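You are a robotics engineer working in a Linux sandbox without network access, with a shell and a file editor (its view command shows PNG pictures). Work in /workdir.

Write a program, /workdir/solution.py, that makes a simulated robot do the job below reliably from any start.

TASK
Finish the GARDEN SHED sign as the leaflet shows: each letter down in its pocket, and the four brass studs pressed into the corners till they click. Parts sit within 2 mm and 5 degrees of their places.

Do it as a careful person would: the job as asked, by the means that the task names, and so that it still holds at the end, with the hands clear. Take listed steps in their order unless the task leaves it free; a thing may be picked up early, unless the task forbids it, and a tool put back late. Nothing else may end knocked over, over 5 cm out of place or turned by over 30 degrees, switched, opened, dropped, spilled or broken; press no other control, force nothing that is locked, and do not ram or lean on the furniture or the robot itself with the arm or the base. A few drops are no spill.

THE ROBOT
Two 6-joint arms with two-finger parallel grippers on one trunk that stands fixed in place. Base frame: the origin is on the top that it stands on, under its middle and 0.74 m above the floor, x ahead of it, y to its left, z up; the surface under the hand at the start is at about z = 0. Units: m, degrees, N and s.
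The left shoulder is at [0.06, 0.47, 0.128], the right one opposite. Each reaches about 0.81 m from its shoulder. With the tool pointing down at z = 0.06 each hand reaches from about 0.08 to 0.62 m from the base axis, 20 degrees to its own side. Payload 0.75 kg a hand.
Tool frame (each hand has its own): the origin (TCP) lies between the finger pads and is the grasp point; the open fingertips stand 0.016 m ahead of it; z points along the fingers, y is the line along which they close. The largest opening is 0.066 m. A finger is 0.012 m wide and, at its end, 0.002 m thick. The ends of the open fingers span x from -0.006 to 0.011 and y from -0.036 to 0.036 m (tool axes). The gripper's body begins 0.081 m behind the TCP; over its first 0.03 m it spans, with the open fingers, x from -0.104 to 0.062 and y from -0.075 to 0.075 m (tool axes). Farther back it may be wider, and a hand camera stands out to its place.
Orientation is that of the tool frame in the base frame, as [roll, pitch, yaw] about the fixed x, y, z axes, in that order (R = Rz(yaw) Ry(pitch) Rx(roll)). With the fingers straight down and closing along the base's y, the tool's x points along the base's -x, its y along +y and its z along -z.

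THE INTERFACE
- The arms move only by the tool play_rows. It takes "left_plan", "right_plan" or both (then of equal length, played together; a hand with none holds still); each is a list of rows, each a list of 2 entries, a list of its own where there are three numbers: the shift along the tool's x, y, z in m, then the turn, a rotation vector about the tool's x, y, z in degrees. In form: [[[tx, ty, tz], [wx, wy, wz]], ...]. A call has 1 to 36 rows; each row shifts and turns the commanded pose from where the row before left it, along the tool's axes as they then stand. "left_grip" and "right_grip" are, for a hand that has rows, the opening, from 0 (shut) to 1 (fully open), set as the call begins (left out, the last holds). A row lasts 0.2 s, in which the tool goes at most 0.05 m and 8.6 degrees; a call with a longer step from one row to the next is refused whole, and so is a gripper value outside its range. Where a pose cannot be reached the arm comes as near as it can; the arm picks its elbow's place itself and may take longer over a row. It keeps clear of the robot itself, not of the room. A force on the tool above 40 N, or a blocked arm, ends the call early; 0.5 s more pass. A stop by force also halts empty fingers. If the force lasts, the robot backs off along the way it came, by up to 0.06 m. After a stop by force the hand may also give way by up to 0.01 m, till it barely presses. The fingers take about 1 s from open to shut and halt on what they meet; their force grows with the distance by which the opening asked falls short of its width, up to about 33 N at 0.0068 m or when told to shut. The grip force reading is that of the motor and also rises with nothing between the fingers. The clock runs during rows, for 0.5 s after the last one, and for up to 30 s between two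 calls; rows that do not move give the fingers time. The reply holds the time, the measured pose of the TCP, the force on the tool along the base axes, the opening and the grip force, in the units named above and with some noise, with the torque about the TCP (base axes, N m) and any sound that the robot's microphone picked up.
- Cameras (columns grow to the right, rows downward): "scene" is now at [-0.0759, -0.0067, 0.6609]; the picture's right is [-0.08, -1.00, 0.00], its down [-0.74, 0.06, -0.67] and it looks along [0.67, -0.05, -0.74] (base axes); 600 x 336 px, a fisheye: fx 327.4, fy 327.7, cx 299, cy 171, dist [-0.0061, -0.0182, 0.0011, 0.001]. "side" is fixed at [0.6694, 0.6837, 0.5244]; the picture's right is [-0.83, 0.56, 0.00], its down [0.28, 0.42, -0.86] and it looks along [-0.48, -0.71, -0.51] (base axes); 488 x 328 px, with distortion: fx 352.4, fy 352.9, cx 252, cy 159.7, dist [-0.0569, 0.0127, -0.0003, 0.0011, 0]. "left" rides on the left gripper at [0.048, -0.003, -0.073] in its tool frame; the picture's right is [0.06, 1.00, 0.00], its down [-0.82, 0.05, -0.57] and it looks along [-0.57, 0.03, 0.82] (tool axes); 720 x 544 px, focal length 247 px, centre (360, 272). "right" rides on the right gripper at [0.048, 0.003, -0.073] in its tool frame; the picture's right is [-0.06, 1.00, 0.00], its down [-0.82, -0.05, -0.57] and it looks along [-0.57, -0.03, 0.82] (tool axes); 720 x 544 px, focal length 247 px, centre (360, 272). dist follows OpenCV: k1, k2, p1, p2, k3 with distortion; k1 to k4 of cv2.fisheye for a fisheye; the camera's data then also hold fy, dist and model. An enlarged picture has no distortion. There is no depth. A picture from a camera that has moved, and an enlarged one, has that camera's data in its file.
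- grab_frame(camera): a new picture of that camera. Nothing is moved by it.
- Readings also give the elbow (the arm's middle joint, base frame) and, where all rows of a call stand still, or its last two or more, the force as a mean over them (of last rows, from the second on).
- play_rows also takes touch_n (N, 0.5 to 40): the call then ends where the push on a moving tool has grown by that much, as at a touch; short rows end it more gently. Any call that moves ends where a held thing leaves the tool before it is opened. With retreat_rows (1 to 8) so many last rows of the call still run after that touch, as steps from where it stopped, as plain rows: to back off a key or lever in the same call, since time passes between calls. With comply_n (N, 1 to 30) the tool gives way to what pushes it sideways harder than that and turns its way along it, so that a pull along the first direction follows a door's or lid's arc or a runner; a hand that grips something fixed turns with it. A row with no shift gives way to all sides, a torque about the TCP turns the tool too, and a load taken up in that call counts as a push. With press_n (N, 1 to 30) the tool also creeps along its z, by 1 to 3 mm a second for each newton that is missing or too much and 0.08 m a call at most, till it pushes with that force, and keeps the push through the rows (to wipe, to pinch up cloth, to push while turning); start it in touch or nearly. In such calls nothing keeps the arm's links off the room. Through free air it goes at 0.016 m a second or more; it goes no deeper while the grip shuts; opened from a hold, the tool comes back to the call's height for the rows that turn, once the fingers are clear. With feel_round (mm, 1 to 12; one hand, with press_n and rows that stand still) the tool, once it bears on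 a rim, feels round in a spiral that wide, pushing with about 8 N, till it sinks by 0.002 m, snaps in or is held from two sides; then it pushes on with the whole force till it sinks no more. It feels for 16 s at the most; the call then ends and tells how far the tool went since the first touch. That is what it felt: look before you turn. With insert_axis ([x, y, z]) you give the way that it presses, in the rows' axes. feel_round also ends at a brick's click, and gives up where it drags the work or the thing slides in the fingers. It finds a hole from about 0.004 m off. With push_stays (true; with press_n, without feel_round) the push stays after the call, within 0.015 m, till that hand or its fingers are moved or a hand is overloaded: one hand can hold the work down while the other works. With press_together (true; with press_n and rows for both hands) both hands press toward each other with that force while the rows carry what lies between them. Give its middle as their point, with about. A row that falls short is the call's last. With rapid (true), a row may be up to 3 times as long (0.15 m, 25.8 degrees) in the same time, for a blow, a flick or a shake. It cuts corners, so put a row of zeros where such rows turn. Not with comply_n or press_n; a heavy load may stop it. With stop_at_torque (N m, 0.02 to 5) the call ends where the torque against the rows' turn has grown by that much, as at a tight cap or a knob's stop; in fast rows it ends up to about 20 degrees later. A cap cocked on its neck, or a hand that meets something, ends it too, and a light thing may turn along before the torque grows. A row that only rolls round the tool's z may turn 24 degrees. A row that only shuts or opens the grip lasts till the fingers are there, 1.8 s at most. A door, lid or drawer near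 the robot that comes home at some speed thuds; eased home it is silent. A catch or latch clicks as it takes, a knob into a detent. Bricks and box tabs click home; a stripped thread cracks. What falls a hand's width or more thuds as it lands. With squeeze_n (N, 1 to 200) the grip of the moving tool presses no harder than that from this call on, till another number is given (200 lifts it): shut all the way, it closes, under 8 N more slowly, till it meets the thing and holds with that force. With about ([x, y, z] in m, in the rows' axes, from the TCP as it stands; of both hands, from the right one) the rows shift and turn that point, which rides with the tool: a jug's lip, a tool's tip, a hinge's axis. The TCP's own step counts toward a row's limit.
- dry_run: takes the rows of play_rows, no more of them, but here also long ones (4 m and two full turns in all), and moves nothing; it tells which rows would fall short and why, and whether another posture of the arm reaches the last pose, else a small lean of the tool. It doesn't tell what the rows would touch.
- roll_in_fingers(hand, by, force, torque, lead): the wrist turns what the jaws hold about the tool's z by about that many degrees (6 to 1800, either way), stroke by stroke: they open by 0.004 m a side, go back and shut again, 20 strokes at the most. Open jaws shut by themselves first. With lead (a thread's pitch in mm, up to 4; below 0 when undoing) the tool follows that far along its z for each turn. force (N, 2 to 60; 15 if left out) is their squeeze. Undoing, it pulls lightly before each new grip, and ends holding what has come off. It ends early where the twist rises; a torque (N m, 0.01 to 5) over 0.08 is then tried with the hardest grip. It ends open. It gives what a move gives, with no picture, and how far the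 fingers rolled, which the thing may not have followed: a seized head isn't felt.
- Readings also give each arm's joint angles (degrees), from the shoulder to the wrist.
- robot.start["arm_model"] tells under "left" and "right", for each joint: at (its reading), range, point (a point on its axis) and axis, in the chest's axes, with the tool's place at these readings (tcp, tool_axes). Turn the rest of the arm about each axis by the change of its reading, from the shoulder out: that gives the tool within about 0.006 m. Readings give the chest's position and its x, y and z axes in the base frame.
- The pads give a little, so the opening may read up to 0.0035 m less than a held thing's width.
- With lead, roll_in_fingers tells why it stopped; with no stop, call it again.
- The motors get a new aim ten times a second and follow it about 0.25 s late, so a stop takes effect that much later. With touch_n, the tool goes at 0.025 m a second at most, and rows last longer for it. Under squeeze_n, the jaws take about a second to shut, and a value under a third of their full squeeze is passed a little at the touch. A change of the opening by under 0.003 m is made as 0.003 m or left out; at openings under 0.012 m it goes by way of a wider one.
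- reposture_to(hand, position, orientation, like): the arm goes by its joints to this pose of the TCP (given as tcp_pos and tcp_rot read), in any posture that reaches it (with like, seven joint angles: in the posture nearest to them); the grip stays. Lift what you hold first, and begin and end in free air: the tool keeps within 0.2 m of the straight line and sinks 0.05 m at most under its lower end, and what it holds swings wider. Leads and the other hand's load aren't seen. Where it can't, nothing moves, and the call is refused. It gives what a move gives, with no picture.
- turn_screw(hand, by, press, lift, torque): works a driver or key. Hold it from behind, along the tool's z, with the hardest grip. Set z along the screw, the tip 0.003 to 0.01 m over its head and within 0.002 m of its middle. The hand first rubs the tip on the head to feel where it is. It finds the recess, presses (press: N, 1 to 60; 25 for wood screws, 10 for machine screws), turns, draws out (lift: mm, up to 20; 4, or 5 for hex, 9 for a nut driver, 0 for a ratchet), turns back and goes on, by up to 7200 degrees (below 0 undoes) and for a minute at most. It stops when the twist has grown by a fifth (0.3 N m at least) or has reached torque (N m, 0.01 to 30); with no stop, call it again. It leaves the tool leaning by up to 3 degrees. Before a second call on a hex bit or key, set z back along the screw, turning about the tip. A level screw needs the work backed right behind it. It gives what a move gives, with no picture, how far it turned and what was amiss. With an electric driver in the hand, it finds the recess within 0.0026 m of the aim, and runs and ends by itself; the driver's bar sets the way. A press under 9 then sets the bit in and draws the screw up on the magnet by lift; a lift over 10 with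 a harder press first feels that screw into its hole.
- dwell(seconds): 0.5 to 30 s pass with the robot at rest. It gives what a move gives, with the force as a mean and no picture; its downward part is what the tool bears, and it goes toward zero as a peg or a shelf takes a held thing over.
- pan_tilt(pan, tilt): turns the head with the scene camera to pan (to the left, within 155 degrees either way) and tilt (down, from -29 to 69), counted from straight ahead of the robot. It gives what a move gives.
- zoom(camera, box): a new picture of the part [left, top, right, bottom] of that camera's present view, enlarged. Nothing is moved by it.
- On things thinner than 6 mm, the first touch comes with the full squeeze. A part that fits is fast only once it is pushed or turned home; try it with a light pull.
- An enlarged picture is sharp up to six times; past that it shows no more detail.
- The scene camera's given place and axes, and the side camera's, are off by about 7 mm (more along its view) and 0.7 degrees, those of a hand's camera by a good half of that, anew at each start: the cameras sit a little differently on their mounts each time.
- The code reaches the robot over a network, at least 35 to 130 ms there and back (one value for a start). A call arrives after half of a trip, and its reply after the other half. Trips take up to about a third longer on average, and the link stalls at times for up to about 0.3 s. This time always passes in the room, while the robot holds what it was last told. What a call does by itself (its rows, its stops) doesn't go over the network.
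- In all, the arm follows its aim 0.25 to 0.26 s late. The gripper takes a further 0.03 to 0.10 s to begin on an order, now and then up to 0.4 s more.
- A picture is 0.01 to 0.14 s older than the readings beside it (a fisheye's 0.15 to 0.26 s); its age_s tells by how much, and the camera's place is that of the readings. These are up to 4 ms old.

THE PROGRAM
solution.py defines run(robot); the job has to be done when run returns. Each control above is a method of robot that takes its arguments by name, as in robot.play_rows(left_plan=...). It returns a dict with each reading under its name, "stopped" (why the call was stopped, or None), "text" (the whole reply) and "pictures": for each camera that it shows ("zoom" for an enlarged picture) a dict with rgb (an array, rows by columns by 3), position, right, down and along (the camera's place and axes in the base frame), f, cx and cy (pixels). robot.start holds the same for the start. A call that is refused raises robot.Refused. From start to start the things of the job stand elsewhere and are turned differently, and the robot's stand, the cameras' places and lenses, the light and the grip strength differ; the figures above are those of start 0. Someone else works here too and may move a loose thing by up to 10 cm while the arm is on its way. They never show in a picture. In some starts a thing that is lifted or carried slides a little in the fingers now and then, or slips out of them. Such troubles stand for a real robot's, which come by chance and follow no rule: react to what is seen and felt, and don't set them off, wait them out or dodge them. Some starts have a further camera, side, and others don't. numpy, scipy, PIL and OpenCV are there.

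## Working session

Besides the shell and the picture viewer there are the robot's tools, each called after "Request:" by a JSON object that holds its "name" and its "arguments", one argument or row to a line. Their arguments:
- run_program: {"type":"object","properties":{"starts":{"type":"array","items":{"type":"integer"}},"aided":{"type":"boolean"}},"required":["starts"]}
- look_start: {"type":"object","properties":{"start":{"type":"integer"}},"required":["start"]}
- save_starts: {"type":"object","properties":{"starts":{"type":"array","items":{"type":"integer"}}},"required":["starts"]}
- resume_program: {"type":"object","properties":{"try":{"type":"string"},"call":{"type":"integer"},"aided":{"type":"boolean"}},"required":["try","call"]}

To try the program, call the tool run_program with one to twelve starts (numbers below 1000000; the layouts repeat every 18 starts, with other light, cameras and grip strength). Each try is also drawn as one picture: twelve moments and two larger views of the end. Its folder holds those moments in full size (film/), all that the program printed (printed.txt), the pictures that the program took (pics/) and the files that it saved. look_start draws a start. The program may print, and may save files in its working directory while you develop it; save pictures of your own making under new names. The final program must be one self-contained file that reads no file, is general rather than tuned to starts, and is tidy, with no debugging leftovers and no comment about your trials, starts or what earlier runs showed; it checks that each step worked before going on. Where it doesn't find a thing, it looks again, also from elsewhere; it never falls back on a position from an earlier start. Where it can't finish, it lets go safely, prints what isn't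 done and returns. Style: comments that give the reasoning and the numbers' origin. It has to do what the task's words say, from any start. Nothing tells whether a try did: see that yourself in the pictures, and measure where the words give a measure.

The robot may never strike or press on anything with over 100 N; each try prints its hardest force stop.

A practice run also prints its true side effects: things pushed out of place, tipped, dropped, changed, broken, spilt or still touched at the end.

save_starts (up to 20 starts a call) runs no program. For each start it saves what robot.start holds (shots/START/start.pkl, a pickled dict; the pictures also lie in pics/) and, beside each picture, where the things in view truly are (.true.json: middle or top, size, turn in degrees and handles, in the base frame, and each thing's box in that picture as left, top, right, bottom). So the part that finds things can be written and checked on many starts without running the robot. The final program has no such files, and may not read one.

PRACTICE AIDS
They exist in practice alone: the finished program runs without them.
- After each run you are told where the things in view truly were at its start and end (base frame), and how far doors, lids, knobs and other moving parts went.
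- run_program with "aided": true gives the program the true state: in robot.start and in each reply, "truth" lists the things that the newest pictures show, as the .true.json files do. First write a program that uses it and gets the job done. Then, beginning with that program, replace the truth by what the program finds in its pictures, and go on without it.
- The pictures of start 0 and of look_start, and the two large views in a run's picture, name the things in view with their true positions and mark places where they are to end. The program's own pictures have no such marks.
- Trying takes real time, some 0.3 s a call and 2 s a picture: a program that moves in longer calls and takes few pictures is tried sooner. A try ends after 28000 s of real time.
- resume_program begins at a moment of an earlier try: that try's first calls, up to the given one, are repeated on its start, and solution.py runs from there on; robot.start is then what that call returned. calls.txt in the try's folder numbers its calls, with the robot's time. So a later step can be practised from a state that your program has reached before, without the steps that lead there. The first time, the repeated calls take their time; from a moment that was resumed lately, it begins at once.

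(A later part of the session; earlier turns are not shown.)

```bash
cd /workdir; cat src/d_recognise.py
```

```text
# ---------------------------------------------------------------- telling what a thing is

# Each stuff as ranges of brightness, redness (red over green) and yellowness (green over blue),
# all as logarithms relative to the table's grey, so that light and colour cast drop out.
STUFFS = {
    'cream': [(-0.9, 9), (-0.04, 0.19), (0.09, 0.35)],
    'paper': [(0.1, 9), (-0.03, 0.12), (0.03, 0.2)],
    'wood': [(-1.2, 9), (0.13, 0.4), (0.33, 0.62)],
    'brass': [(-2.2, 9), (0.05, 0.7), (0.72, 9)],
    'green': [(-2, 9), (-9, -0.1), (0.08, 9)],
    'blue': [(-2, 9), (-9, -0.12), (-9, -0.08)],
}


def stuff(view, name):
    """Mask of the pixels that have a stuff's colour."""
    low, high = np.array(STUFFS[name]).T
    mask = cv2.inRange(view.tints(), low, high) > 0
    # Where the picture is burnt out it shows no tint any more. That happens to pale things, and
    # to flat brass that mirrors the lamp, which keeps only a seam of its colour.
    bright, red, yellow = np.moveaxis(view.tints(), 2, 0)
    burnt = (bright > np.where(view.rgb[..., 0] > 226, 0.17, 0.3)) & (red < 0.12)
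    if name in ('cream', 'paper'):
        mask |= burnt & (yellow < 0.3)
    elif name == 'brass':
        mask |= burnt & (cv2.dilate(mask.astype(np.uint8), disc(4 * view.f / view.eye[Z])) > 0)
    return mask.astype(np.uint8)


def disc(radius):
    return cv2.getStructuringElement(cv2.MORPH_ELLIPSE, (2 * int(radius) + 1,) * 2)


class Gallery:
    """Small drawings of every letter from 200 directions (14 degrees apart), to match a view with.

    A drawing has three layers: the silhouette, and the edges as the cosine and sine of twice their
    direction, so that edges which cross cancel and edges which run together add up.
    """
    CELL, CELLS, PLAY = 2.5, 28, 3

    def __init__(self):
        height = np.linspace(-1, 1, 200)
        around = np.arange(200) * np.pi * (3 - 5 ** 0.5)
        directions = np.c_[np.sqrt(1 - height ** 2)[:, None] * np.c_[np.cos(around), np.sin(around)], height]
        self.turns = [aligned(direction, [0, 0, -1]) for direction in directions]
        drawings = np.array([self.draw(SHAPES[name], spin) for name in OUTLINES for spin in self.turns])
        self.drawings = unit(drawings.reshape(len(drawings), -1))

    def draw(self, solid, spin):
        size = int(self.CELL * self.CELLS)
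        points, tangents, _ = solid.edges(-1e4 * spin[2, :3])
        u, v = np.round(carry(spin, points)[:, :2] + (size - 1) / 2).astype(int).T
        run = carry(spin, tangents) @ [1, 1j, 0]
        edges = np.zeros((size, size), complex)
        np.add.at(edges, (v, u), 2 * run ** 2 / (abs(run) + 1e-6))
        fill = paint(np.zeros((size, size), np.float32), carry(spin, solid.triangles)[..., :2] + (size - 1) / 2)
        layers = np.dstack([0.35 * (fill - cv2.GaussianBlur(fill, (0, 0), 4)), edges.real, edges.imag])
        return cv2.resize(cv2.GaussianBlur(layers.astype(np.float32), (0, 0), 1.2), (self.CELLS,) * 2,
                          interpolation=cv2.INTER_AREA)

    def guesses(self, view, point, cream):
        """For each letter its likeliest poses near a point, as (match, name, pose), best first."""
        # Look straight at the point, 1 mm to a pixel.
        ray = view.local(point)
        aim = aligned([0, 0, 1], unit(ray))
        mm = np.arange(-50, 50.5)
        grid = np.dstack([*np.meshgrid(mm, mm), np.zeros((101, 101))])
        pixels = view.project(point + grid @ (view.pose @ aim)[:3, :3].T).astype(np.float32)
        image = cv2.GaussianBlur(np.dstack([view.rgb, cream.astype(np.float32)]), (0, 0), 0.35 * view.scale(point))
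        patch = cv2.remap(image, pixels, None, cv2.INTER_LINEAR, borderMode=cv2.BORDER_REPLICATE)
        logs = np.log(patch[..., :3] + 12) @ CONTRAST
        slopes = cv2.Sobel(logs, -1, 1, 0, scale=1 / 8) + 1j * cv2.Sobel(logs, -1, 0, 1, scale=1 / 8)
        edges = -(slopes ** 2).sum(2)
        edges *= (cv2.dilate(patch[..., 3], disc(2)) + 0.2) / (abs(edges) + (2 * FAINT) ** 2)
        layers = np.dstack([2 * patch[..., 3], edges.real, edges.imag]).astype(np.float32)
        layers = cv2.GaussianBlur(layers, (0, 0), 1.2)

        size = self.CELLS + 2 * self.PLAY
        moves = np.argwhere(disc(self.PLAY))
        rolls = np.arange(0, 360, 10)
        windows = []
        for roll in rolls:
            axes = self.CELL * turn(Z, roll)[:2, :2]
            turned = cv2.warpAffine(layers, np.c_[axes, 50 - axes.sum(1) * (size - 1) / 2], (size, size),
                                    flags=cv2.INTER_LINEAR | cv2.WARP_INVERSE_MAP)
            turned[..., 1:] = turned[..., 1:] @ turn(Z, 2 * roll)[:2, :2]
            windows += [turned[v:v + self.CELLS, u:u + self.CELLS].ravel() for u, v in moves]
        matches = (self.drawings @ np.array(windows).T).reshape(len(OUTLINES), len(self.turns), len(rolls), -1)
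        found = []
        for name, match in zip(OUTLINES, matches):
            best = match.max(2)
            kept = []
            for way, roll in zip(*np.unravel_index(np.argsort(-best, None)[:150], best.shape)):
                move = self.CELL * (moves[match[way, roll].argmax()] - self.PLAY)
                pose = view.pose @ shift(*ray) @ aim @ turn(Z, rolls[roll]) @ shift(*move) @ self.turns[way]
                if len(kept) < 4 and all(length(gap(other, pose @ same)[3:]) > 25
                                         for other in kept for same in LOOKALIKES[name]):
                    kept.append(pose)
                    found.append((best[way, roll], name, pose))
        return sorted(found, key=lambda guess: -guess[0])


# A wide search for edges pulls in from farther off; a narrow one keeps close edges apart.
LETTER_SLACKS = 2.5, 1.4


def alone(name):
    return [(SHAPES[name], np.eye(4))]


def colour_of(view, name):
    """Mask of a part's colour, without the thin seams where two other colours blend."""
    return cv2.morphologyEx(stuff(view, 'brass' if name == 'stud' else 'cream'), cv2.MORPH_OPEN, disc(2))


def merit(view, name, fit, colour):
    """How well a fit explains a view: edges found against edges missed, and outline against colour."""
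    inside = shadow(view, [(SHAPES[name], fit.pose)])
    rim = cv2.dilate(inside, disc(4 * view.scale(fit.pose[:3, 3]))) - inside
    # Brass mirrors its surroundings along its outline, so colour that is missing there says little.
    wrong = (rim & colour).sum() + (inside > colour).sum() * (0.3 if name == 'stud' else 1)
    return (fit.score - 0.6) * fit.count / 100 - 2 * wrong / max(inside.sum(), 1)


def which_letter(gallery, view, point, names, blockers, colour):
    """Fits of the named letters near a point, as (merit, name, fit), best first."""
    def fitted(name, pose, slack):
        fit = Fit([view], alone(name), pose, [6, 6, 6, 12, 12, 12], slack, blockers)
        return merit(view, name, fit, colour), name, fit

    guesses = [guess for guess in gallery.guesses(view, point, colour) if guess[1] in names]
    found = [fitted(name, pose, slack) for match, name, pose in guesses[:12] if match >= 0.7 * guesses[0][0]
             for slack in LETTER_SLACKS]
    found.sort(key=lambda entry: -entry[0])
    # All letters fill the same box, and a wrong one may have found that box better than the right one.
    for _, name, fit in found[1:12]:
        if name != found[0][1]:
            poses = found[0][2].pose @ HALF_TURNS
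            found.append(fitted(name, min(poses, key=lambda pose: length(gap(pose, fit.pose))), 1))
    return sorted(found, key=lambda entry: -entry[0])


# Left to itself a stud rests upright, on its dome, on peg and rim (48 degrees by its profile) or on
# its side. Caught on a letter it may lean at any angle between. Each way as (tilt, turn, is it free).
STUD_RESTS = [(tilt, way, tilt in (0, 48, 90, 180)) for tilt in (0, 22, 48, 70, 90, 115, 138, 160, 180)
              for way in range(0, 360, 360 if tilt % 180 == 0 else 30)]


def stud_fits(view, point, seen, blockers):
    """For each way that a stud rests, its fit near a point and that fit's merit.

    Edges alone may lead onto its shadow, so each fit also starts on the line of sight to its colour.
    """
    colour, ray = colour_of(view, 'stud'), unit(seen - view.eye)
    found = []
    for tilt, way, free in STUD_RESTS:
        rest, doubt = turn(Z, way) @ turn(Y, tilt), 1 if free else 6
        guess = shift(*point) @ rest
        starts = (slide(view, alone('stud'), guess, 3.5, blockers, grain=0.7)[0],
                  shift(*view.eye + ray * length(point - view.eye)) @ rest @ shift(z=-1))
        fits = [Fit([view], alone('stud'), guess, [4, 4, 4, doubt, doubt, 15], 0.8, blockers, start)
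                for start in starts]
        found.append(max(((merit(view, 'stud', fit, colour), fit) for fit in fits), key=lambda pair: pair[0]))
    return found
```

```bash
cd /workdir; cat src/e_scene.py
```

```text
# ---------------------------------------------------------------- what lies where

# The stretch of the table that the arms can work on, as a chart with 2 mm cells.
CELL = 2.0
CHART = np.dstack(np.meshgrid(np.arange(0, 680, CELL), np.arange(-620, 504, CELL), indexing='ij'))
# The head camera's mast, its round foot (as an octagon) and the arms' pedestals.
ROBOT = ([(block(95, 75, 0, 700), shift(-85)), (block(28, 40, 0, 700), np.eye(4))]
         + [(block(52, 22, 0, 20), turn(Z, way)) for way in range(0, 180, 45)]
         + [(block(95, 95, 0, 170), shift(60, y)) for y in (470, -470)])


def chart(view, mask, height):
    """A view's mask laid out on the table, as if all in it were at one height."""
    points = np.dstack([CHART, np.full(CHART.shape[:2], height)])
    return cv2.remap(mask, view.project(points).astype(np.float32), None, cv2.INTER_NEAREST) * view.shows(points)


def patches(view, name, height, least):
    """The chart's points in each patch of a stuff that is over least mm² large, largest first."""
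    mask = cv2.morphologyEx(chart(view, stuff(view, name), height), cv2.MORPH_OPEN, disc(1))
    count, labels, stats, _ = cv2.connectedComponentsWithStats(cv2.morphologyEx(mask, cv2.MORPH_CLOSE, disc(2)))
    areas = stats[:, cv2.CC_STAT_AREA] * CELL ** 2
    return [CHART[labels == k] for k in sorted(range(1, count), key=lambda k: -areas[k]) if areas[k] > least]


def footprint(points, height):
    """Pose (x along the longer side) and half sizes of the smallest rectangle round points."""
    (x, y), sides, angle = cv2.minAreaRect(points.astype(np.float32))
    return shift(x, y, height) @ turn(Z, angle + 90 * (sides[0] < sides[1])), np.sort(sides)[::-1] / 2


def blobs(view, mask, height, width, least):
    """Points where a mask is dense over about this width, densest first."""
    density = cv2.GaussianBlur(chart(view, mask, height).astype(np.float32), (0, 0), width / 4 / CELL)
    peaks = (density > least) & (density >= cv2.dilate(density, disc(width / 2 / CELL)))
    points = []
    for point in CHART[peaks][np.argsort(-density[peaks])]:
        if all(length(point - other[:2]) > width / 2 for other in points):
            points.append(np.r_[point, height])
    return points


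def levelled(pose, height=None):
    """The pose laid level, with its heading kept."""
    x, y, z = pose[:3, 3]
    return shift(x, y, z if height is None else height) @ turn(Z, heading(pose[:3, 0]))


class Part:
    """A loose letter or stud; it is sure once it is beyond doubt what it is and how it lies."""

    def __init__(self, name, pose, sure=False):
        self.name, self.pose, self.sure = name, pose, sure

    @property
    def point(self):
        return self.pose[:3, 3]


class Scene:
    """The things on the table, as last seen."""

    def __init__(self, robot):
        self.robot = robot
        self.gallery = Gallery()
        self.eye = None  # pose of the head camera
        self.plaque = None
        self.boards, self.bystanders = [], []
        self.parts = []
        self.filled, self.clicked = set(), set()  # indices of PLACES

    def seated(self, plaque):
        """The parts in the plaque, if that is at a pose."""
        return [(SHAPES[PLACES[k][0]], plaque @ PLACES[k][1]) for k in self.filled]

    def sign(self):
        """The plaque with the parts in it, in its own frame."""
        return [(PLAQUE, np.eye(4))] + self.seated(np.eye(4))

    def supports(self):
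        return (self.boards + self.seated(self.plaque)
                + [(solid, self.plaque @ place) for solid, place in PLAQUE_BLOCKS])

    def loose(self, but=None):
        return [(SHAPES[part.name], part.pose) for part in self.parts if part is not but]

    def solids(self, but=None):
        return self.supports() + self.loose(but) + self.bystanders + ROBOT

    def wanted(self):
        return [name for k, (name, _) in enumerate(PLACES) if k not in self.filled]

    def done(self, k):
        return k in self.filled and (k in self.clicked or PLACES[k][0] != 'stud')

    def socket(self, name, pose):
        """The empty place that a part at this pose has sunk into, and its seat there (or None)."""
        for k, (other, place) in enumerate(PLACES):
            for seat in place @ SAME[name] if other == name and k not in self.filled else ():
                off = gap(self.plaque @ seat, pose)
                if length(off[:2]) < 3 and off[Z] < 4.5 and length(off[3:]) < 12:
                    return k, seat

    def covering(self, places):
        """The loose parts that lie in the way of one of some places."""
        points = np.vstack([carry(self.plaque @ PLACES[k][1], SHAPES[PLACES[k][0]].points) for k in places])
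        return [part for part in self.parts
                if clearance(points, [(SHAPES[part.name], part.pose)], table=False).min() < 4]

    def bare(self, room, but=None):
        """Points of the table with this much room all round."""
        points = np.array([(x, y, 0) for x in range(100, 550, 15) for y in range(-390, 391, 15)])
        return points[clearance(points + [0, 0, 8], self.solids(but), room, table=False) >= room]

    def overview(self):
        """Enlarged pictures of the head camera, joined into one view of the whole chart."""
        if self.eye is None:
            # From here the head's picture reaches from the robot's foot to the leaflet.
            self.robot.pan_tilt(pan=0, tilt=56)
        whole = self.robot.grab_frame(camera='scene')['pictures']['scene']
        size = np.array(whole['rgb'].shape[1::-1])
        tiles = []
        for y in (340, -340, 0):
            # In a fisheye the distance from the picture's centre goes with the angle off its axis.
            ray = carry(inv(camera_pose(whole)), [290, y, 0])
            middle = [whole['cx'], whole['cy']] + whole['f'] * unit(ray[:2]) * np.arctan2(length(ray[:2]), ray[Z])
            half = whole['f'] * np.array([0.25, 0.31])
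            box = np.r_[np.maximum(middle - half, 0), np.minimum(middle + half, size)].round()
            tiles.append(self.robot.zoom(camera='scene', box=box.tolist())['pictures']['zoom'])
        return mosaic(tiles, camera_pose(whole) if self.eye is None else self.eye)

    def survey(self, view):
        """Bring everything up to date from the head camera's view."""
        # The strip between the arms' pedestals is mostly bare table.
        strip = np.array([(x, y, 0) for x in (100, 130) for y in range(-320, 321, 20)])
        view.grey = np.median(view.colours_at(strip), 0)
        self.find_plaque(view)
        self.find_furniture(view)
        # An empty place shows over 0.6 of the plaque's green and wood, a filled one under 0.25.
        plain = stuff(view, 'green') | stuff(view, 'wood')
        masks = [shadow(view, [(SHAPES[name], self.plaque @ place)]) for name, place in PLACES]
        taken = {k for k, mask in enumerate(masks) if (mask & plain).sum() <= 0.42 * mask.sum()}
        self.filled &= taken
        self.parts = [part for part in self.parts if part.name == 'stud' or self.still_there(view, part)]
        self.find_parts(view)
        for k in taken - self.filled:
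            if not self.covering([k]):
                self.parts.append(Part(PLACES[k][0], self.plaque @ PLACES[k][1]))

    def find_plaque(self, view):
        green = patches(view, 'green', PLAQUE_TOP, 15000)
        if not green:
            raise Trouble('the plaque is not in sight')
        pieces = self.sign()
        rough = footprint(green[0], PLAQUE_TOP)[0]
        tilt = 2 if self.eye is None else 0.1
        fits = [Fit([view], pieces, guess, [15, 15, 8 * tilt, tilt, tilt, 3], 3.5,
                    start=slide(view, pieces, guess, 22, grain=2)[0])
                for guess in rough @ turn(Z, np.array([0, -2.5, 2.5, 180, 177.5, 182.5]))]
        best = max(fits, key=lambda fit: fit.score)
        if best.score < 0.5:
            raise Trouble('the plaque is not plain to see')
        self.plaque = levelled(best.pose, PLAQUE_TOP)
        if self.eye is None:
            # The camera's given pose is a little off; the plaque lies level at a known height.
            self.eye = view.pose = self.plaque @ inv(best.pose) @ view.pose

    def find_furniture(self, view):
        self.boards, self.bystanders = [], []
        for points in patches(view, 'wood', BOARD_TOP, 15000):
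            guess = footprint(points, BOARD_TOP)[0]
            fit = Fit([view], [(BOARD, np.eye(4))], guess, [8, 8, 0.01, 0.01, 0.01, 2], 6, self.loose())
            self.boards.append((BOARD, fit.pose))
        for points in patches(view, 'blue', 15, 2000):
            # Cloth, with folds up to 30 high; strips follow its outline better than one box.
            for strip in np.array_split(points, 8):
                self.bystanders.append((block(*np.ptp(strip, axis=0) / 2 + 1, 0, 30),
                                        shift(*(strip.min(0) + strip.max(0)) / 2)))
        for points in patches(view, 'paper', 0, 12000)[:1]:
            # The leaflet's foot is the patch's near edge; letters that touch it must not bend that line.
            rows = np.unique(points[:, Y])
            slope, foot = siegelslopes([points[points[:, Y] == y, X].min() for y in rows], rows)
            behind = points[:, X] - foot - slope * points[:, Y]
            middle = np.percentile(points[abs(behind - 25) < 15, Y], [2, 98]).mean()
            place = shift(foot + slope * middle, middle) @ turn(Z, -np.degrees(np.arctan(slope)))
            self.bystanders.append((LEAFLET, place @ LEAFLET_STANCE))

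    def blockers(self, but=None):
        """What may hide a loose part."""
        return self.supports() + self.loose(but)

    def still_there(self, view, part):
        fit = Fit([view], alone(part.name), part.pose, [4, 4, 1, 2, 2, 3], 2.5, self.blockers(part))
        return fit.score > GOOD and length(gap(part.pose, fit.pose)) < 6

    def rest(self, name, pose, eye):
        """A pose moved along the line of sight to where the part touches what it lies on."""
        steps = unit(pose[:3, 3] - eye) * np.arange(-35, 35, 0.25)[:, None]
        points = carry(pose, SHAPES[name].points) + steps[:, None]
        misfit = abs(clearance(points, self.supports()).min(1)) + 0.04 * length(steps)
        if tilt_of(pose) > 15:
            # What leans or stands most likely has its foot on the table.
            misfit += np.minimum(abs(points[..., Z].min(1)), 3)
        return shift(*steps[misfit.argmin()]) @ pose

    def letter_from(self, view, name, fit):
        """The pose of a fitted letter: on its support, and with its front the likelier way."""
        pose = fit.pose
        if name in FLIPS:
            # A letter that stands on its side has slid off a board and turned its front away from it.
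            faces = carry(pose, [(0, 0, -9), (0, 0, 9)]) * [1, 1, 0] + [0, 0, 8]
            away = unit(np.diff(clearance(faces, self.boards, 80, table=False)))[0]
            if pose[2, 2] + 0.15 * away < 0:
                pose = pose @ FLIPS[name]
        if self.socket(name, pose):
            return pose
        return self.rest(name, levelled(pose) if tilt_of(pose) < 7 else pose, view.eye)

    def stud_from(self, firsts, seconds):
        """The likeliest pose of a stud from its fits in two views; None if it doesn't look like a stud."""
        options = []
        for (tilt, _, free), (value, one), (worth, other) in zip(STUD_RESTS, firsts, seconds):
            if min(one.score, other.score) > 0.5:
                pose, cost = nudge(one.pose, gap(one.pose, other.pose) / 2), 0 if free else 0.15
                # An upright stud may have its peg in a hole; any other that lies free lies on top of
                # something, and two views tell that height to within 5.
                if free and tilt:
                    rested = self.rest('stud', pose, pose[:3, 3] + [0, 0, 100])
                    pose, cost = (rested, 0) if abs(rested[Z, 3] - pose[Z, 3]) < 6.5 else (pose, 0.15)
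                options.append((value + worth - cost, pose))
        return max(options, key=lambda option: option[0], default=(0, None))[1]

    def unexplained(self, view, name, hidden, margin, but=None):
        """Mask of a part's colour where that is more than margin away from all that is known."""
        seated = [part for part in self.seated(self.plaque) if name != 'stud' or part[0] is SHAPES[name]]
        known = shadow(view, [*self.loose(but), *seated, *self.bystanders, *hidden])
        return colour_of(view, name) & (1 - cv2.dilate(known, disc(margin * view.f / view.eye[Z])))

    def strangers(self, view, name, hidden=(), but=None):
        """Where a view shows a stud or a letter that isn't known."""
        colour = self.unexplained(view, name, hidden, 4, but)
        return blobs(view, colour, 12, 18, 0.42) if name == 'stud' else blobs(view, colour, 24, 44, 0.3)

    def read(self, view, points, hidden):
        """Fits of the wanted letters near some points, as (merit, name, fit), best first."""
        names, blockers, colour = set(self.wanted()), [*self.blockers(), *hidden], colour_of(view, 'A')
        found = [entry for point in points
                 for entry in which_letter(self.gallery, view, point, names, blockers, colour)]
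        return sorted(found, key=lambda entry: -entry[0])

    def perched(self, view, hidden):
        """The same for a letter on top of the seated ones, of which only a corner stands out by colour."""
        corners = [point for point in blobs(view, self.unexplained(view, 'A', hidden, 2.5), PERCH, 16, 0.3)
                   if clearance(point, self.seated(self.plaque), table=False) < 30]
        for corner in corners[:3]:
            around = [corner + [x, y, 0] for x in range(-24, 25, 12) for y in range(-24, 25, 12)]
            u, v = view.project(corner).astype(int)
            # The letters round it cost even a true fit some merit, up to about 0.4.
            found = [(value, name, fit) for value, name, fit in self.read(view, around, hidden)
                     if fit.score > GOOD and value > -0.8 and shadow(view, [(SHAPES[name], fit.pose)])[v, u]]
            if found:
                return found
        return []

    def add_letter(self, view, found):
        """Take in the best of some fits; only a letter flat on the table or a board is trusted from afar."""
        if found and found[0][2].score > 0.45:
            best, name, fit = found[0]
            pose = self.letter_from(view, name, fit)
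            rival = max([other[0] for other in found if other[1] != name], default=-9)
            flat = tilt_of(pose) < 1 and pose[Z, 3] < BOARD_TOP + 11 and not self.socket(name, pose)
            if all(length(part.point - pose[:3, 3]) > 17 for part in self.parts):
                self.parts.append(Part(name, pose, flat and fit.score > GOOD and best > rival + 0.15))

    def find_parts(self, view, hidden=()):
        """Add the parts in a view that aren't known yet."""
        wanted, tried = sum(name != 'stud' for name in self.wanted()), []
        while wanted and len(tried) < 25:
            # Letters that lie close together make one blob; each one found uncovers the next.
            points = [point for point in self.strangers(view, 'A', hidden)
                      if all(length(point - other) > 8 for other in tried)]
            if not points:
                break
            tried.append(points[0])
            self.add_letter(view, self.read(view, points[:1], hidden))
        if wanted > sum(part.name != 'stud' for part in self.parts):
            self.add_letter(view, self.perched(view, hidden))
        self.parts += [Part('stud', shift(*point)) for point in self.strangers(view, 'stud', hidden)]
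```

```bash
cd /workdir; cat src/i_job.py; cat tools/t24.py tools/t25.py
```

```text
# ---------------------------------------------------------------- the job

# The leaflet's steps as indices of PLACES: GAR, DEN, SHED, studs. Within a step the letters that
# are best held by their sides go first, while there is room for the fingers beside them.
ORDER = [[1], [0], [2], [5], [3], [4], [7], [6], [8], [9], STUDS]
# A part needs up to three lifts; this leaves room for several mishaps with each.
TRIES = 10
# Besides a step that fails and a call that is refused, a picture may be unfit to reckon with.
SETBACKS = Trouble, ValueError, cv2.error


class Job:
    def __init__(self, robot):
        self.setbacks = *SETBACKS, robot.Refused
        self.scene = Scene(robot)
        self.hands = [Hand(robot, name, self.scene) for name in ('left', 'right')]
        self.hands[0].partner, self.hands[1].partner = self.hands[::-1]
        self.viewpoints = []  # tool poses already looked from; a second look is better taken from elsewhere

    @property
    def shunned(self):
        return self.hands[0].shunned + self.hands[1].shunned

    @property
    def holder(self):
        return next((hand for hand in self.hands if hand.held), None)

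    def survey(self):
        for hand in self.hands:
            hand.park()
        self.scene.survey(self.scene.overview())

    def prepare(self):
        """See what lies where and calibrate both arms on the plaque, which has to lie still for that."""
        self.survey()
        before = self.scene.plaque
        for hand in self.hands:
            hand.get_bearings()
        self.survey()
        if length(gap(before, self.scene.plaque)) > 2:
            raise Trouble('the plaque has moved')

    def view_of(self, point, towards, distance):
        """Bring the handier camera to see a point from one of some directions; None if none can."""
        solids = self.scene.solids()
        _, tool, hand = min(((*vantage(hand, solids, point, toward, distance, self.viewpoints), hand)
                             for hand in self.hands for toward in towards), key=lambda option: option[0])
        if tool is not None:
            self.viewpoints.append(tool)
            hand.travel(tool)
            return hand

    def study_letter(self, part):
        scene = self.scene
        face = part.pose[:3, 2] * [1, 1, 0]
        hand = self.view_of(part.point, [(0, 0, 1.2) + face, (0, 0, 1.2) - face], 170)
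        scene.parts.remove(part)
        if hand:
            view, fingers = hand.look(part.point, 65), hand.fingers()
            points = [point for point in scene.strangers(view, 'A', fingers) if length(point - part.point) < 45]
            found = scene.read(view, [part.point, *points[:2]], fingers) if points else []
            if not found or found[0][2].score < GOOD:
                found = scene.perched(view, fingers)
            if found:
                _, name, fit = found[0]
                scene.parts.append(Part(name, scene.letter_from(view, name, fit), True))

    def study_stud(self, part):
        """A stud is small and shiny, so it takes two views to tell where and how it lies."""
        scene, point, sights = self.scene, part.point, []
        ahead, aside = turn(Z, heading(point - self.hands[int(point[Y] < 0)].shoulder))[:3, :2].T
        for count, lean in enumerate((aside, -aside, -ahead, ahead)):
            if len(sights) == 2 or (count == 2 and not sights):
                break
            hand = self.view_of(point, [(0, 0, 1) + 0.4 * lean], 135)
            if hand:
                view = hand.look(point, 50)
                near = [other for other in scene.strangers(view, 'stud', hand.fingers(), part)
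                        if length(other - point) < 45]
                if near:
                    point = min(near, key=lambda other: length(other - point))
                    sights.append((view, point, scene.blockers(part) + hand.fingers()))
        scene.parts.remove(part)
        if len(sights) < 2:
            return
        # The point nearest to both lines of sight; should they run alike, it stays about where it is.
        across = [np.eye(3) - 0.997 * np.outer(*[unit(seen - view.eye)] * 2) for view, seen, _ in sights]
        point = np.linalg.solve(sum(across), sum(a @ seen for a, (_, seen, _) in zip(across, sights)))
        pose = scene.stud_from(*(stud_fits(view, point, seen, blockers) for view, seen, blockers in sights))
        if pose is not None:
            scene.parts.append(Part('stud', pose, True))

    def study(self):
        """Look closely at all that is in doubt; what turns out to be nothing is dropped."""
        doubtful = [part for part in self.scene.parts if not part.sure]
        for part in sorted(doubtful, key=lambda part: part.point[Y]):
            (self.study_stud if part.name == 'stud' else self.study_letter)(part)

    def search(self, name):
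        """The loose parts of a name. If none is known, the hands look: the head can't see behind things."""
        scene = self.scene
        names = [part.name for part in scene.parts]
        if name not in names:
            # A letter of which there seem to be too many may be the missing one.
            for part in scene.parts:
                part.sure &= names.count(part.name) <= scene.wanted().count(part.name)
            self.study()
        spots = [np.array([x, y, 0]) for x in (300, 120, 480) for y in (380, 190, 0, -190, -380)]
        while not (parts := [part for part in scene.parts if part.name == name]) and spots:
            spot = spots.pop(0)
            if hand := self.view_of(spot, [(0, 0, 1)], 260):
                scene.find_parts(hand.look(spot, 150), hand.fingers())
                self.study()
        return parts

    def fetch(self, parts, places):
        """Pick up the one of some parts that is easiest to bring to one of some places; returns its route."""
        # Where no grasp leaves the usual room, a tight one has to do.
        for give in (0, 3):
            routes = [Route(self.scene, self.hands, part, places, self.shunned, give) for part in parts]
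            options = [option for option in ((*route.first(), route) for route in routes) if option[0] < np.inf]
            if options:
                _, hand, pose, grasp, width, route = min(options, key=lambda option: option[0])
                hand.take(route.part, pose, grasp, width, route.gape)
                return route
        raise Trouble(f'no {PLACES[places[0]][0]} can be reached')

    def press(self, k, pose):
        """Press on the highest spot of a part's top, with the fingers as upright as an arm can hold them."""
        name = PLACES[k][0]
        triangles = SHAPES[name].triangles
        tops = triangles[triangles[..., Z].min(1) == triangles[..., Z].max()].mean(1)
        spots = carry(pose, [(0, 0, 8)] if name == 'stud' else tops)
        # Lean only across the fingertips' narrow way, so that they still touch with their middle.
        tools = shift(*spots[spots[:, Z].argmax()]) @ STANCES[abs(STANCES[:, 2, 0]) < 0.01] @ shift(-TIP_X, 0, -TIP_Z)
        solids, lean = self.scene.solids(), (180 - tilt_of(tools)) / 24
        options = [(*easiest(hand, tools, strain(hand, shift(z=10) @ tools, 0, solids, self.shunned) + lean), hand)
                   for hand in self.hands]
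        _, tool, hand = min(options, key=lambda option: option[0])
        if tool is None:
            raise Trouble(f'the {name} cannot be pressed')
        hand.shunned.append(shift(z=10) @ tool)
        hand.press(k, pose, tool)
        return hand

    def settle(self, k, seat, pose, proud):
        """Count a part as in its place; a letter that stands proud there is first pushed down."""
        name = PLACES[k][0]
        if name != 'stud' and proud > 1.5:
            if self.press(k, pose).inspect(name, seat, self.scene.plaque)[1] > 2:
                raise Trouble(f'the {name} still stands proud')
        self.scene.filled.add(k)

    def advance(self, places):
        """Make one step toward finishing one of some places; returns whether a part is under way."""
        scene, name = self.scene, PLACES[places[0]][0]
        empty = [k for k in places if k not in scene.filled]
        if self.holder:
            if self.holder.held.name != name or not empty or scene.covering(empty):
                self.holder.put(anywhere(scene, self.holder))
                return False
            return self.deliver(Route(scene, self.hands, self.holder.held, empty, self.shunned))
        self.study()
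        for part in scene.parts:
            # What has come to lie in its place by itself stays there.
            if found := scene.socket(part.name, part.pose):
                scene.parts.remove(part)
                self.settle(*found, part.pose, standing(part.name, part.pose, scene.plaque @ found[1])[:, Z].max())
                return False
        if empty != places:
            self.fasten(places[0])
            return False
        if strays := scene.covering(empty):
            self.fetch(strays[:1], [k for k, place in enumerate(PLACES) if place[0] == strays[0].name])
            return True
        return self.deliver(self.fetch(self.search(name), empty))

    def deliver(self, route):
        """Bring the held part to its place, or to the table for a better grasp; true while it is under way."""
        hand = self.holder
        k, pose = route.next(hand, inv(hand.held.pose), hand.width)
        if k is None:
            hand.put(pose)
            return True
        self.settle(k, pose, *hand.insert(k, pose))
        return not self.scene.done(k)

    def fasten(self, k):
        """Press a stud until it clicks. One that doesn't counts as loose, and so gets a fresh look."""
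        self.scene.filled.remove(k)
        try:
            self.press(k, self.scene.plaque @ PLACES[k][1])
        finally:
            self.scene.filled |= self.scene.clicked & {k}

    def next_places(self, tries):
        """The open places of the earliest step, an unclicked stud first. What keeps failing waits till last."""
        scene = self.scene
        for limit in (TRIES, 2 * TRIES):
            for step in ORDER:
                places = [k for k in step if not scene.done(k) and tries[k] < limit]
                if places:
                    return sorted(places, key=lambda k: k not in scene.filled)

    def work(self):
        tries, setbacks = [0] * len(PLACES), 0
        prepared = under_way = False
        while setbacks < 5 * TRIES:
            try:
                if not prepared:
                    self.prepare()
                elif not under_way:
                    self.survey()
                prepared, under_way = True, False
                places = self.next_places(tries)
                if not places:
                    return
                tries[places[0]] += 1
                under_way = self.advance(places)
            except self.setbacks as trouble:
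                print(f'Trying again: {trouble}')
                setbacks += 1
                self.calm()

    def calm(self):
        for hand in self.hands:
            try:
                hand.back_off()
            except self.setbacks as trouble:
                print(f'While backing off: {trouble}')

    def finish(self):
        """Set down what is still held, take the hands away and say what isn't done."""
        for _ in range(3):
            try:
                if self.holder:
                    self.holder.put(anywhere(self.scene, self.holder))
                for hand in self.hands:
                    hand.park()
                break
            except self.setbacks as trouble:
                print(f'While finishing: {trouble}')
                self.calm()
        undone = [f'{name} (place {k + 1})' for k, (name, _) in enumerate(PLACES) if not self.scene.done(k)]
        print('Not done, still to go home: ' + ', '.join(undone) if undone else 'The sign is finished.')


def run(robot):
    job = Job(robot)
    job.work()
    job.finish()
"""replay stud studies with the present code"""
from t5 import *
import re
for d in sorted(glob.glob('/workdir/runs/021_*')+glob.glob('/workdir/runs/020_start1??'))[int(sys.argv[1])::2]:
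    _,M=load(d.split('/')[-1]);last=0;cnt=0
    for l in open(d+'/trace.txt'):
        n=int(re.search(r'v(\d+)',l)[1]) if re.search(r' v(\d+)',l) else last
        r=re.search(r'STUDY stud \[(\S+) (\S+) (\S+) .*-> stud\[(\S+) (\S+) (\S+) t(\d+) az(\S+).*truly brass +\[(.*)\] t(\S+) y',l)
        if r:
            cnt+=1
            if cnt>12: break
            P=np.array([float(r[k]) for k in (1,2,3)]);sights=[];point=P
            for k in range(last+1,n+1):
                m=M[k]
                if 'tool' not in m or not m['state']['parts']: continue
                v=view(d,m);sc=scene_at(m);F=jaws(FINGERS,m['opening'],m['tool']);part=min(sc.parts,key=lambda p:length(p.point-P))
                if length(part.point-P)>1: continue
                near=[o for o in sc.strangers(v,'stud',F,part) if length(o-point)<45]
                if near: point=min(near,key=lambda o:length(o-point));sights.append((v,point,sc.blockers(part)+F));keep=sc,part
            if len(sights)==2:
                sc,part=keep;sc.parts.remove(part);t0=time.time()
                across=[np.eye(3)-0.997*np.outer(*[unit(s-v.eye)]*2) for v,s,_ in sights]
                point=np.linalg.solve(sum(across),sum(a@s for a,(_,s,_) in zip(across,sights)))
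                pose=sc.stud_from(*(stud_fits(v,point,s,b) for v,s,b in sights))
                tz=float(r[6])+float(r[9].split()[2])
                print(d[-4:],n,'true',r[10],f'z{tz:.0f}','was',r[7],r[8],r[6],'now',*((round(tilt_of(pose)),round(float(heading(pose[:3,2]))),round(pose[2,3],1)) if pose is not None else (-1,0,0)),f'{time.time()-t0:.0f}s',flush=True)
        last=n
from t5 import *
ims=[]
for run in ('021_start1005','020_start123'):
    d,M=load(run);P=np.array([481,-203,20.3]);S=[]
    for k in (15,16):
        m=M[k];v=view(d,m);sc=scene_at(m);F=jaws(FINGERS,m['opening'],m['tool']);part=min(sc.parts,key=lambda p:length(p.point-P))
        pt=min(sc.strangers(v,'stud',F,part),key=lambda o:length(o-P));S.append((v,pt,sc.blockers(part)+F))
    across=[np.eye(3)-0.997*np.outer(*[unit(s-v.eye)]*2) for v,s,_ in S]
    point=np.linalg.solve(sum(across),sum(a@s for a,(_,s,_) in zip(across,S)));print(point)
    fs=[stud_fits(v,point,s,b) for v,s,b in S]
    tot=np.array([a[0]+b[0] for a,b in zip(*fs)]);o=list(np.argsort(-tot)[:3])+[0,len(tot)-1]
    for i in o: print(STUD_RESTS[i],[(round(float(f[i][0]),2),round(float(f[i][1].score),2),f[i][1].count,f[i][1].pose[:3,3].round(1)) for f in fs])
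    for (v,_,b),f in zip(S,fs):
        for i in (0,-1):
            im=canvas(v);draw(im,v,alone('stud'),f[i][1].pose);ims.append(crop(im,v,point,22,300))
sheet(ims,4)
```

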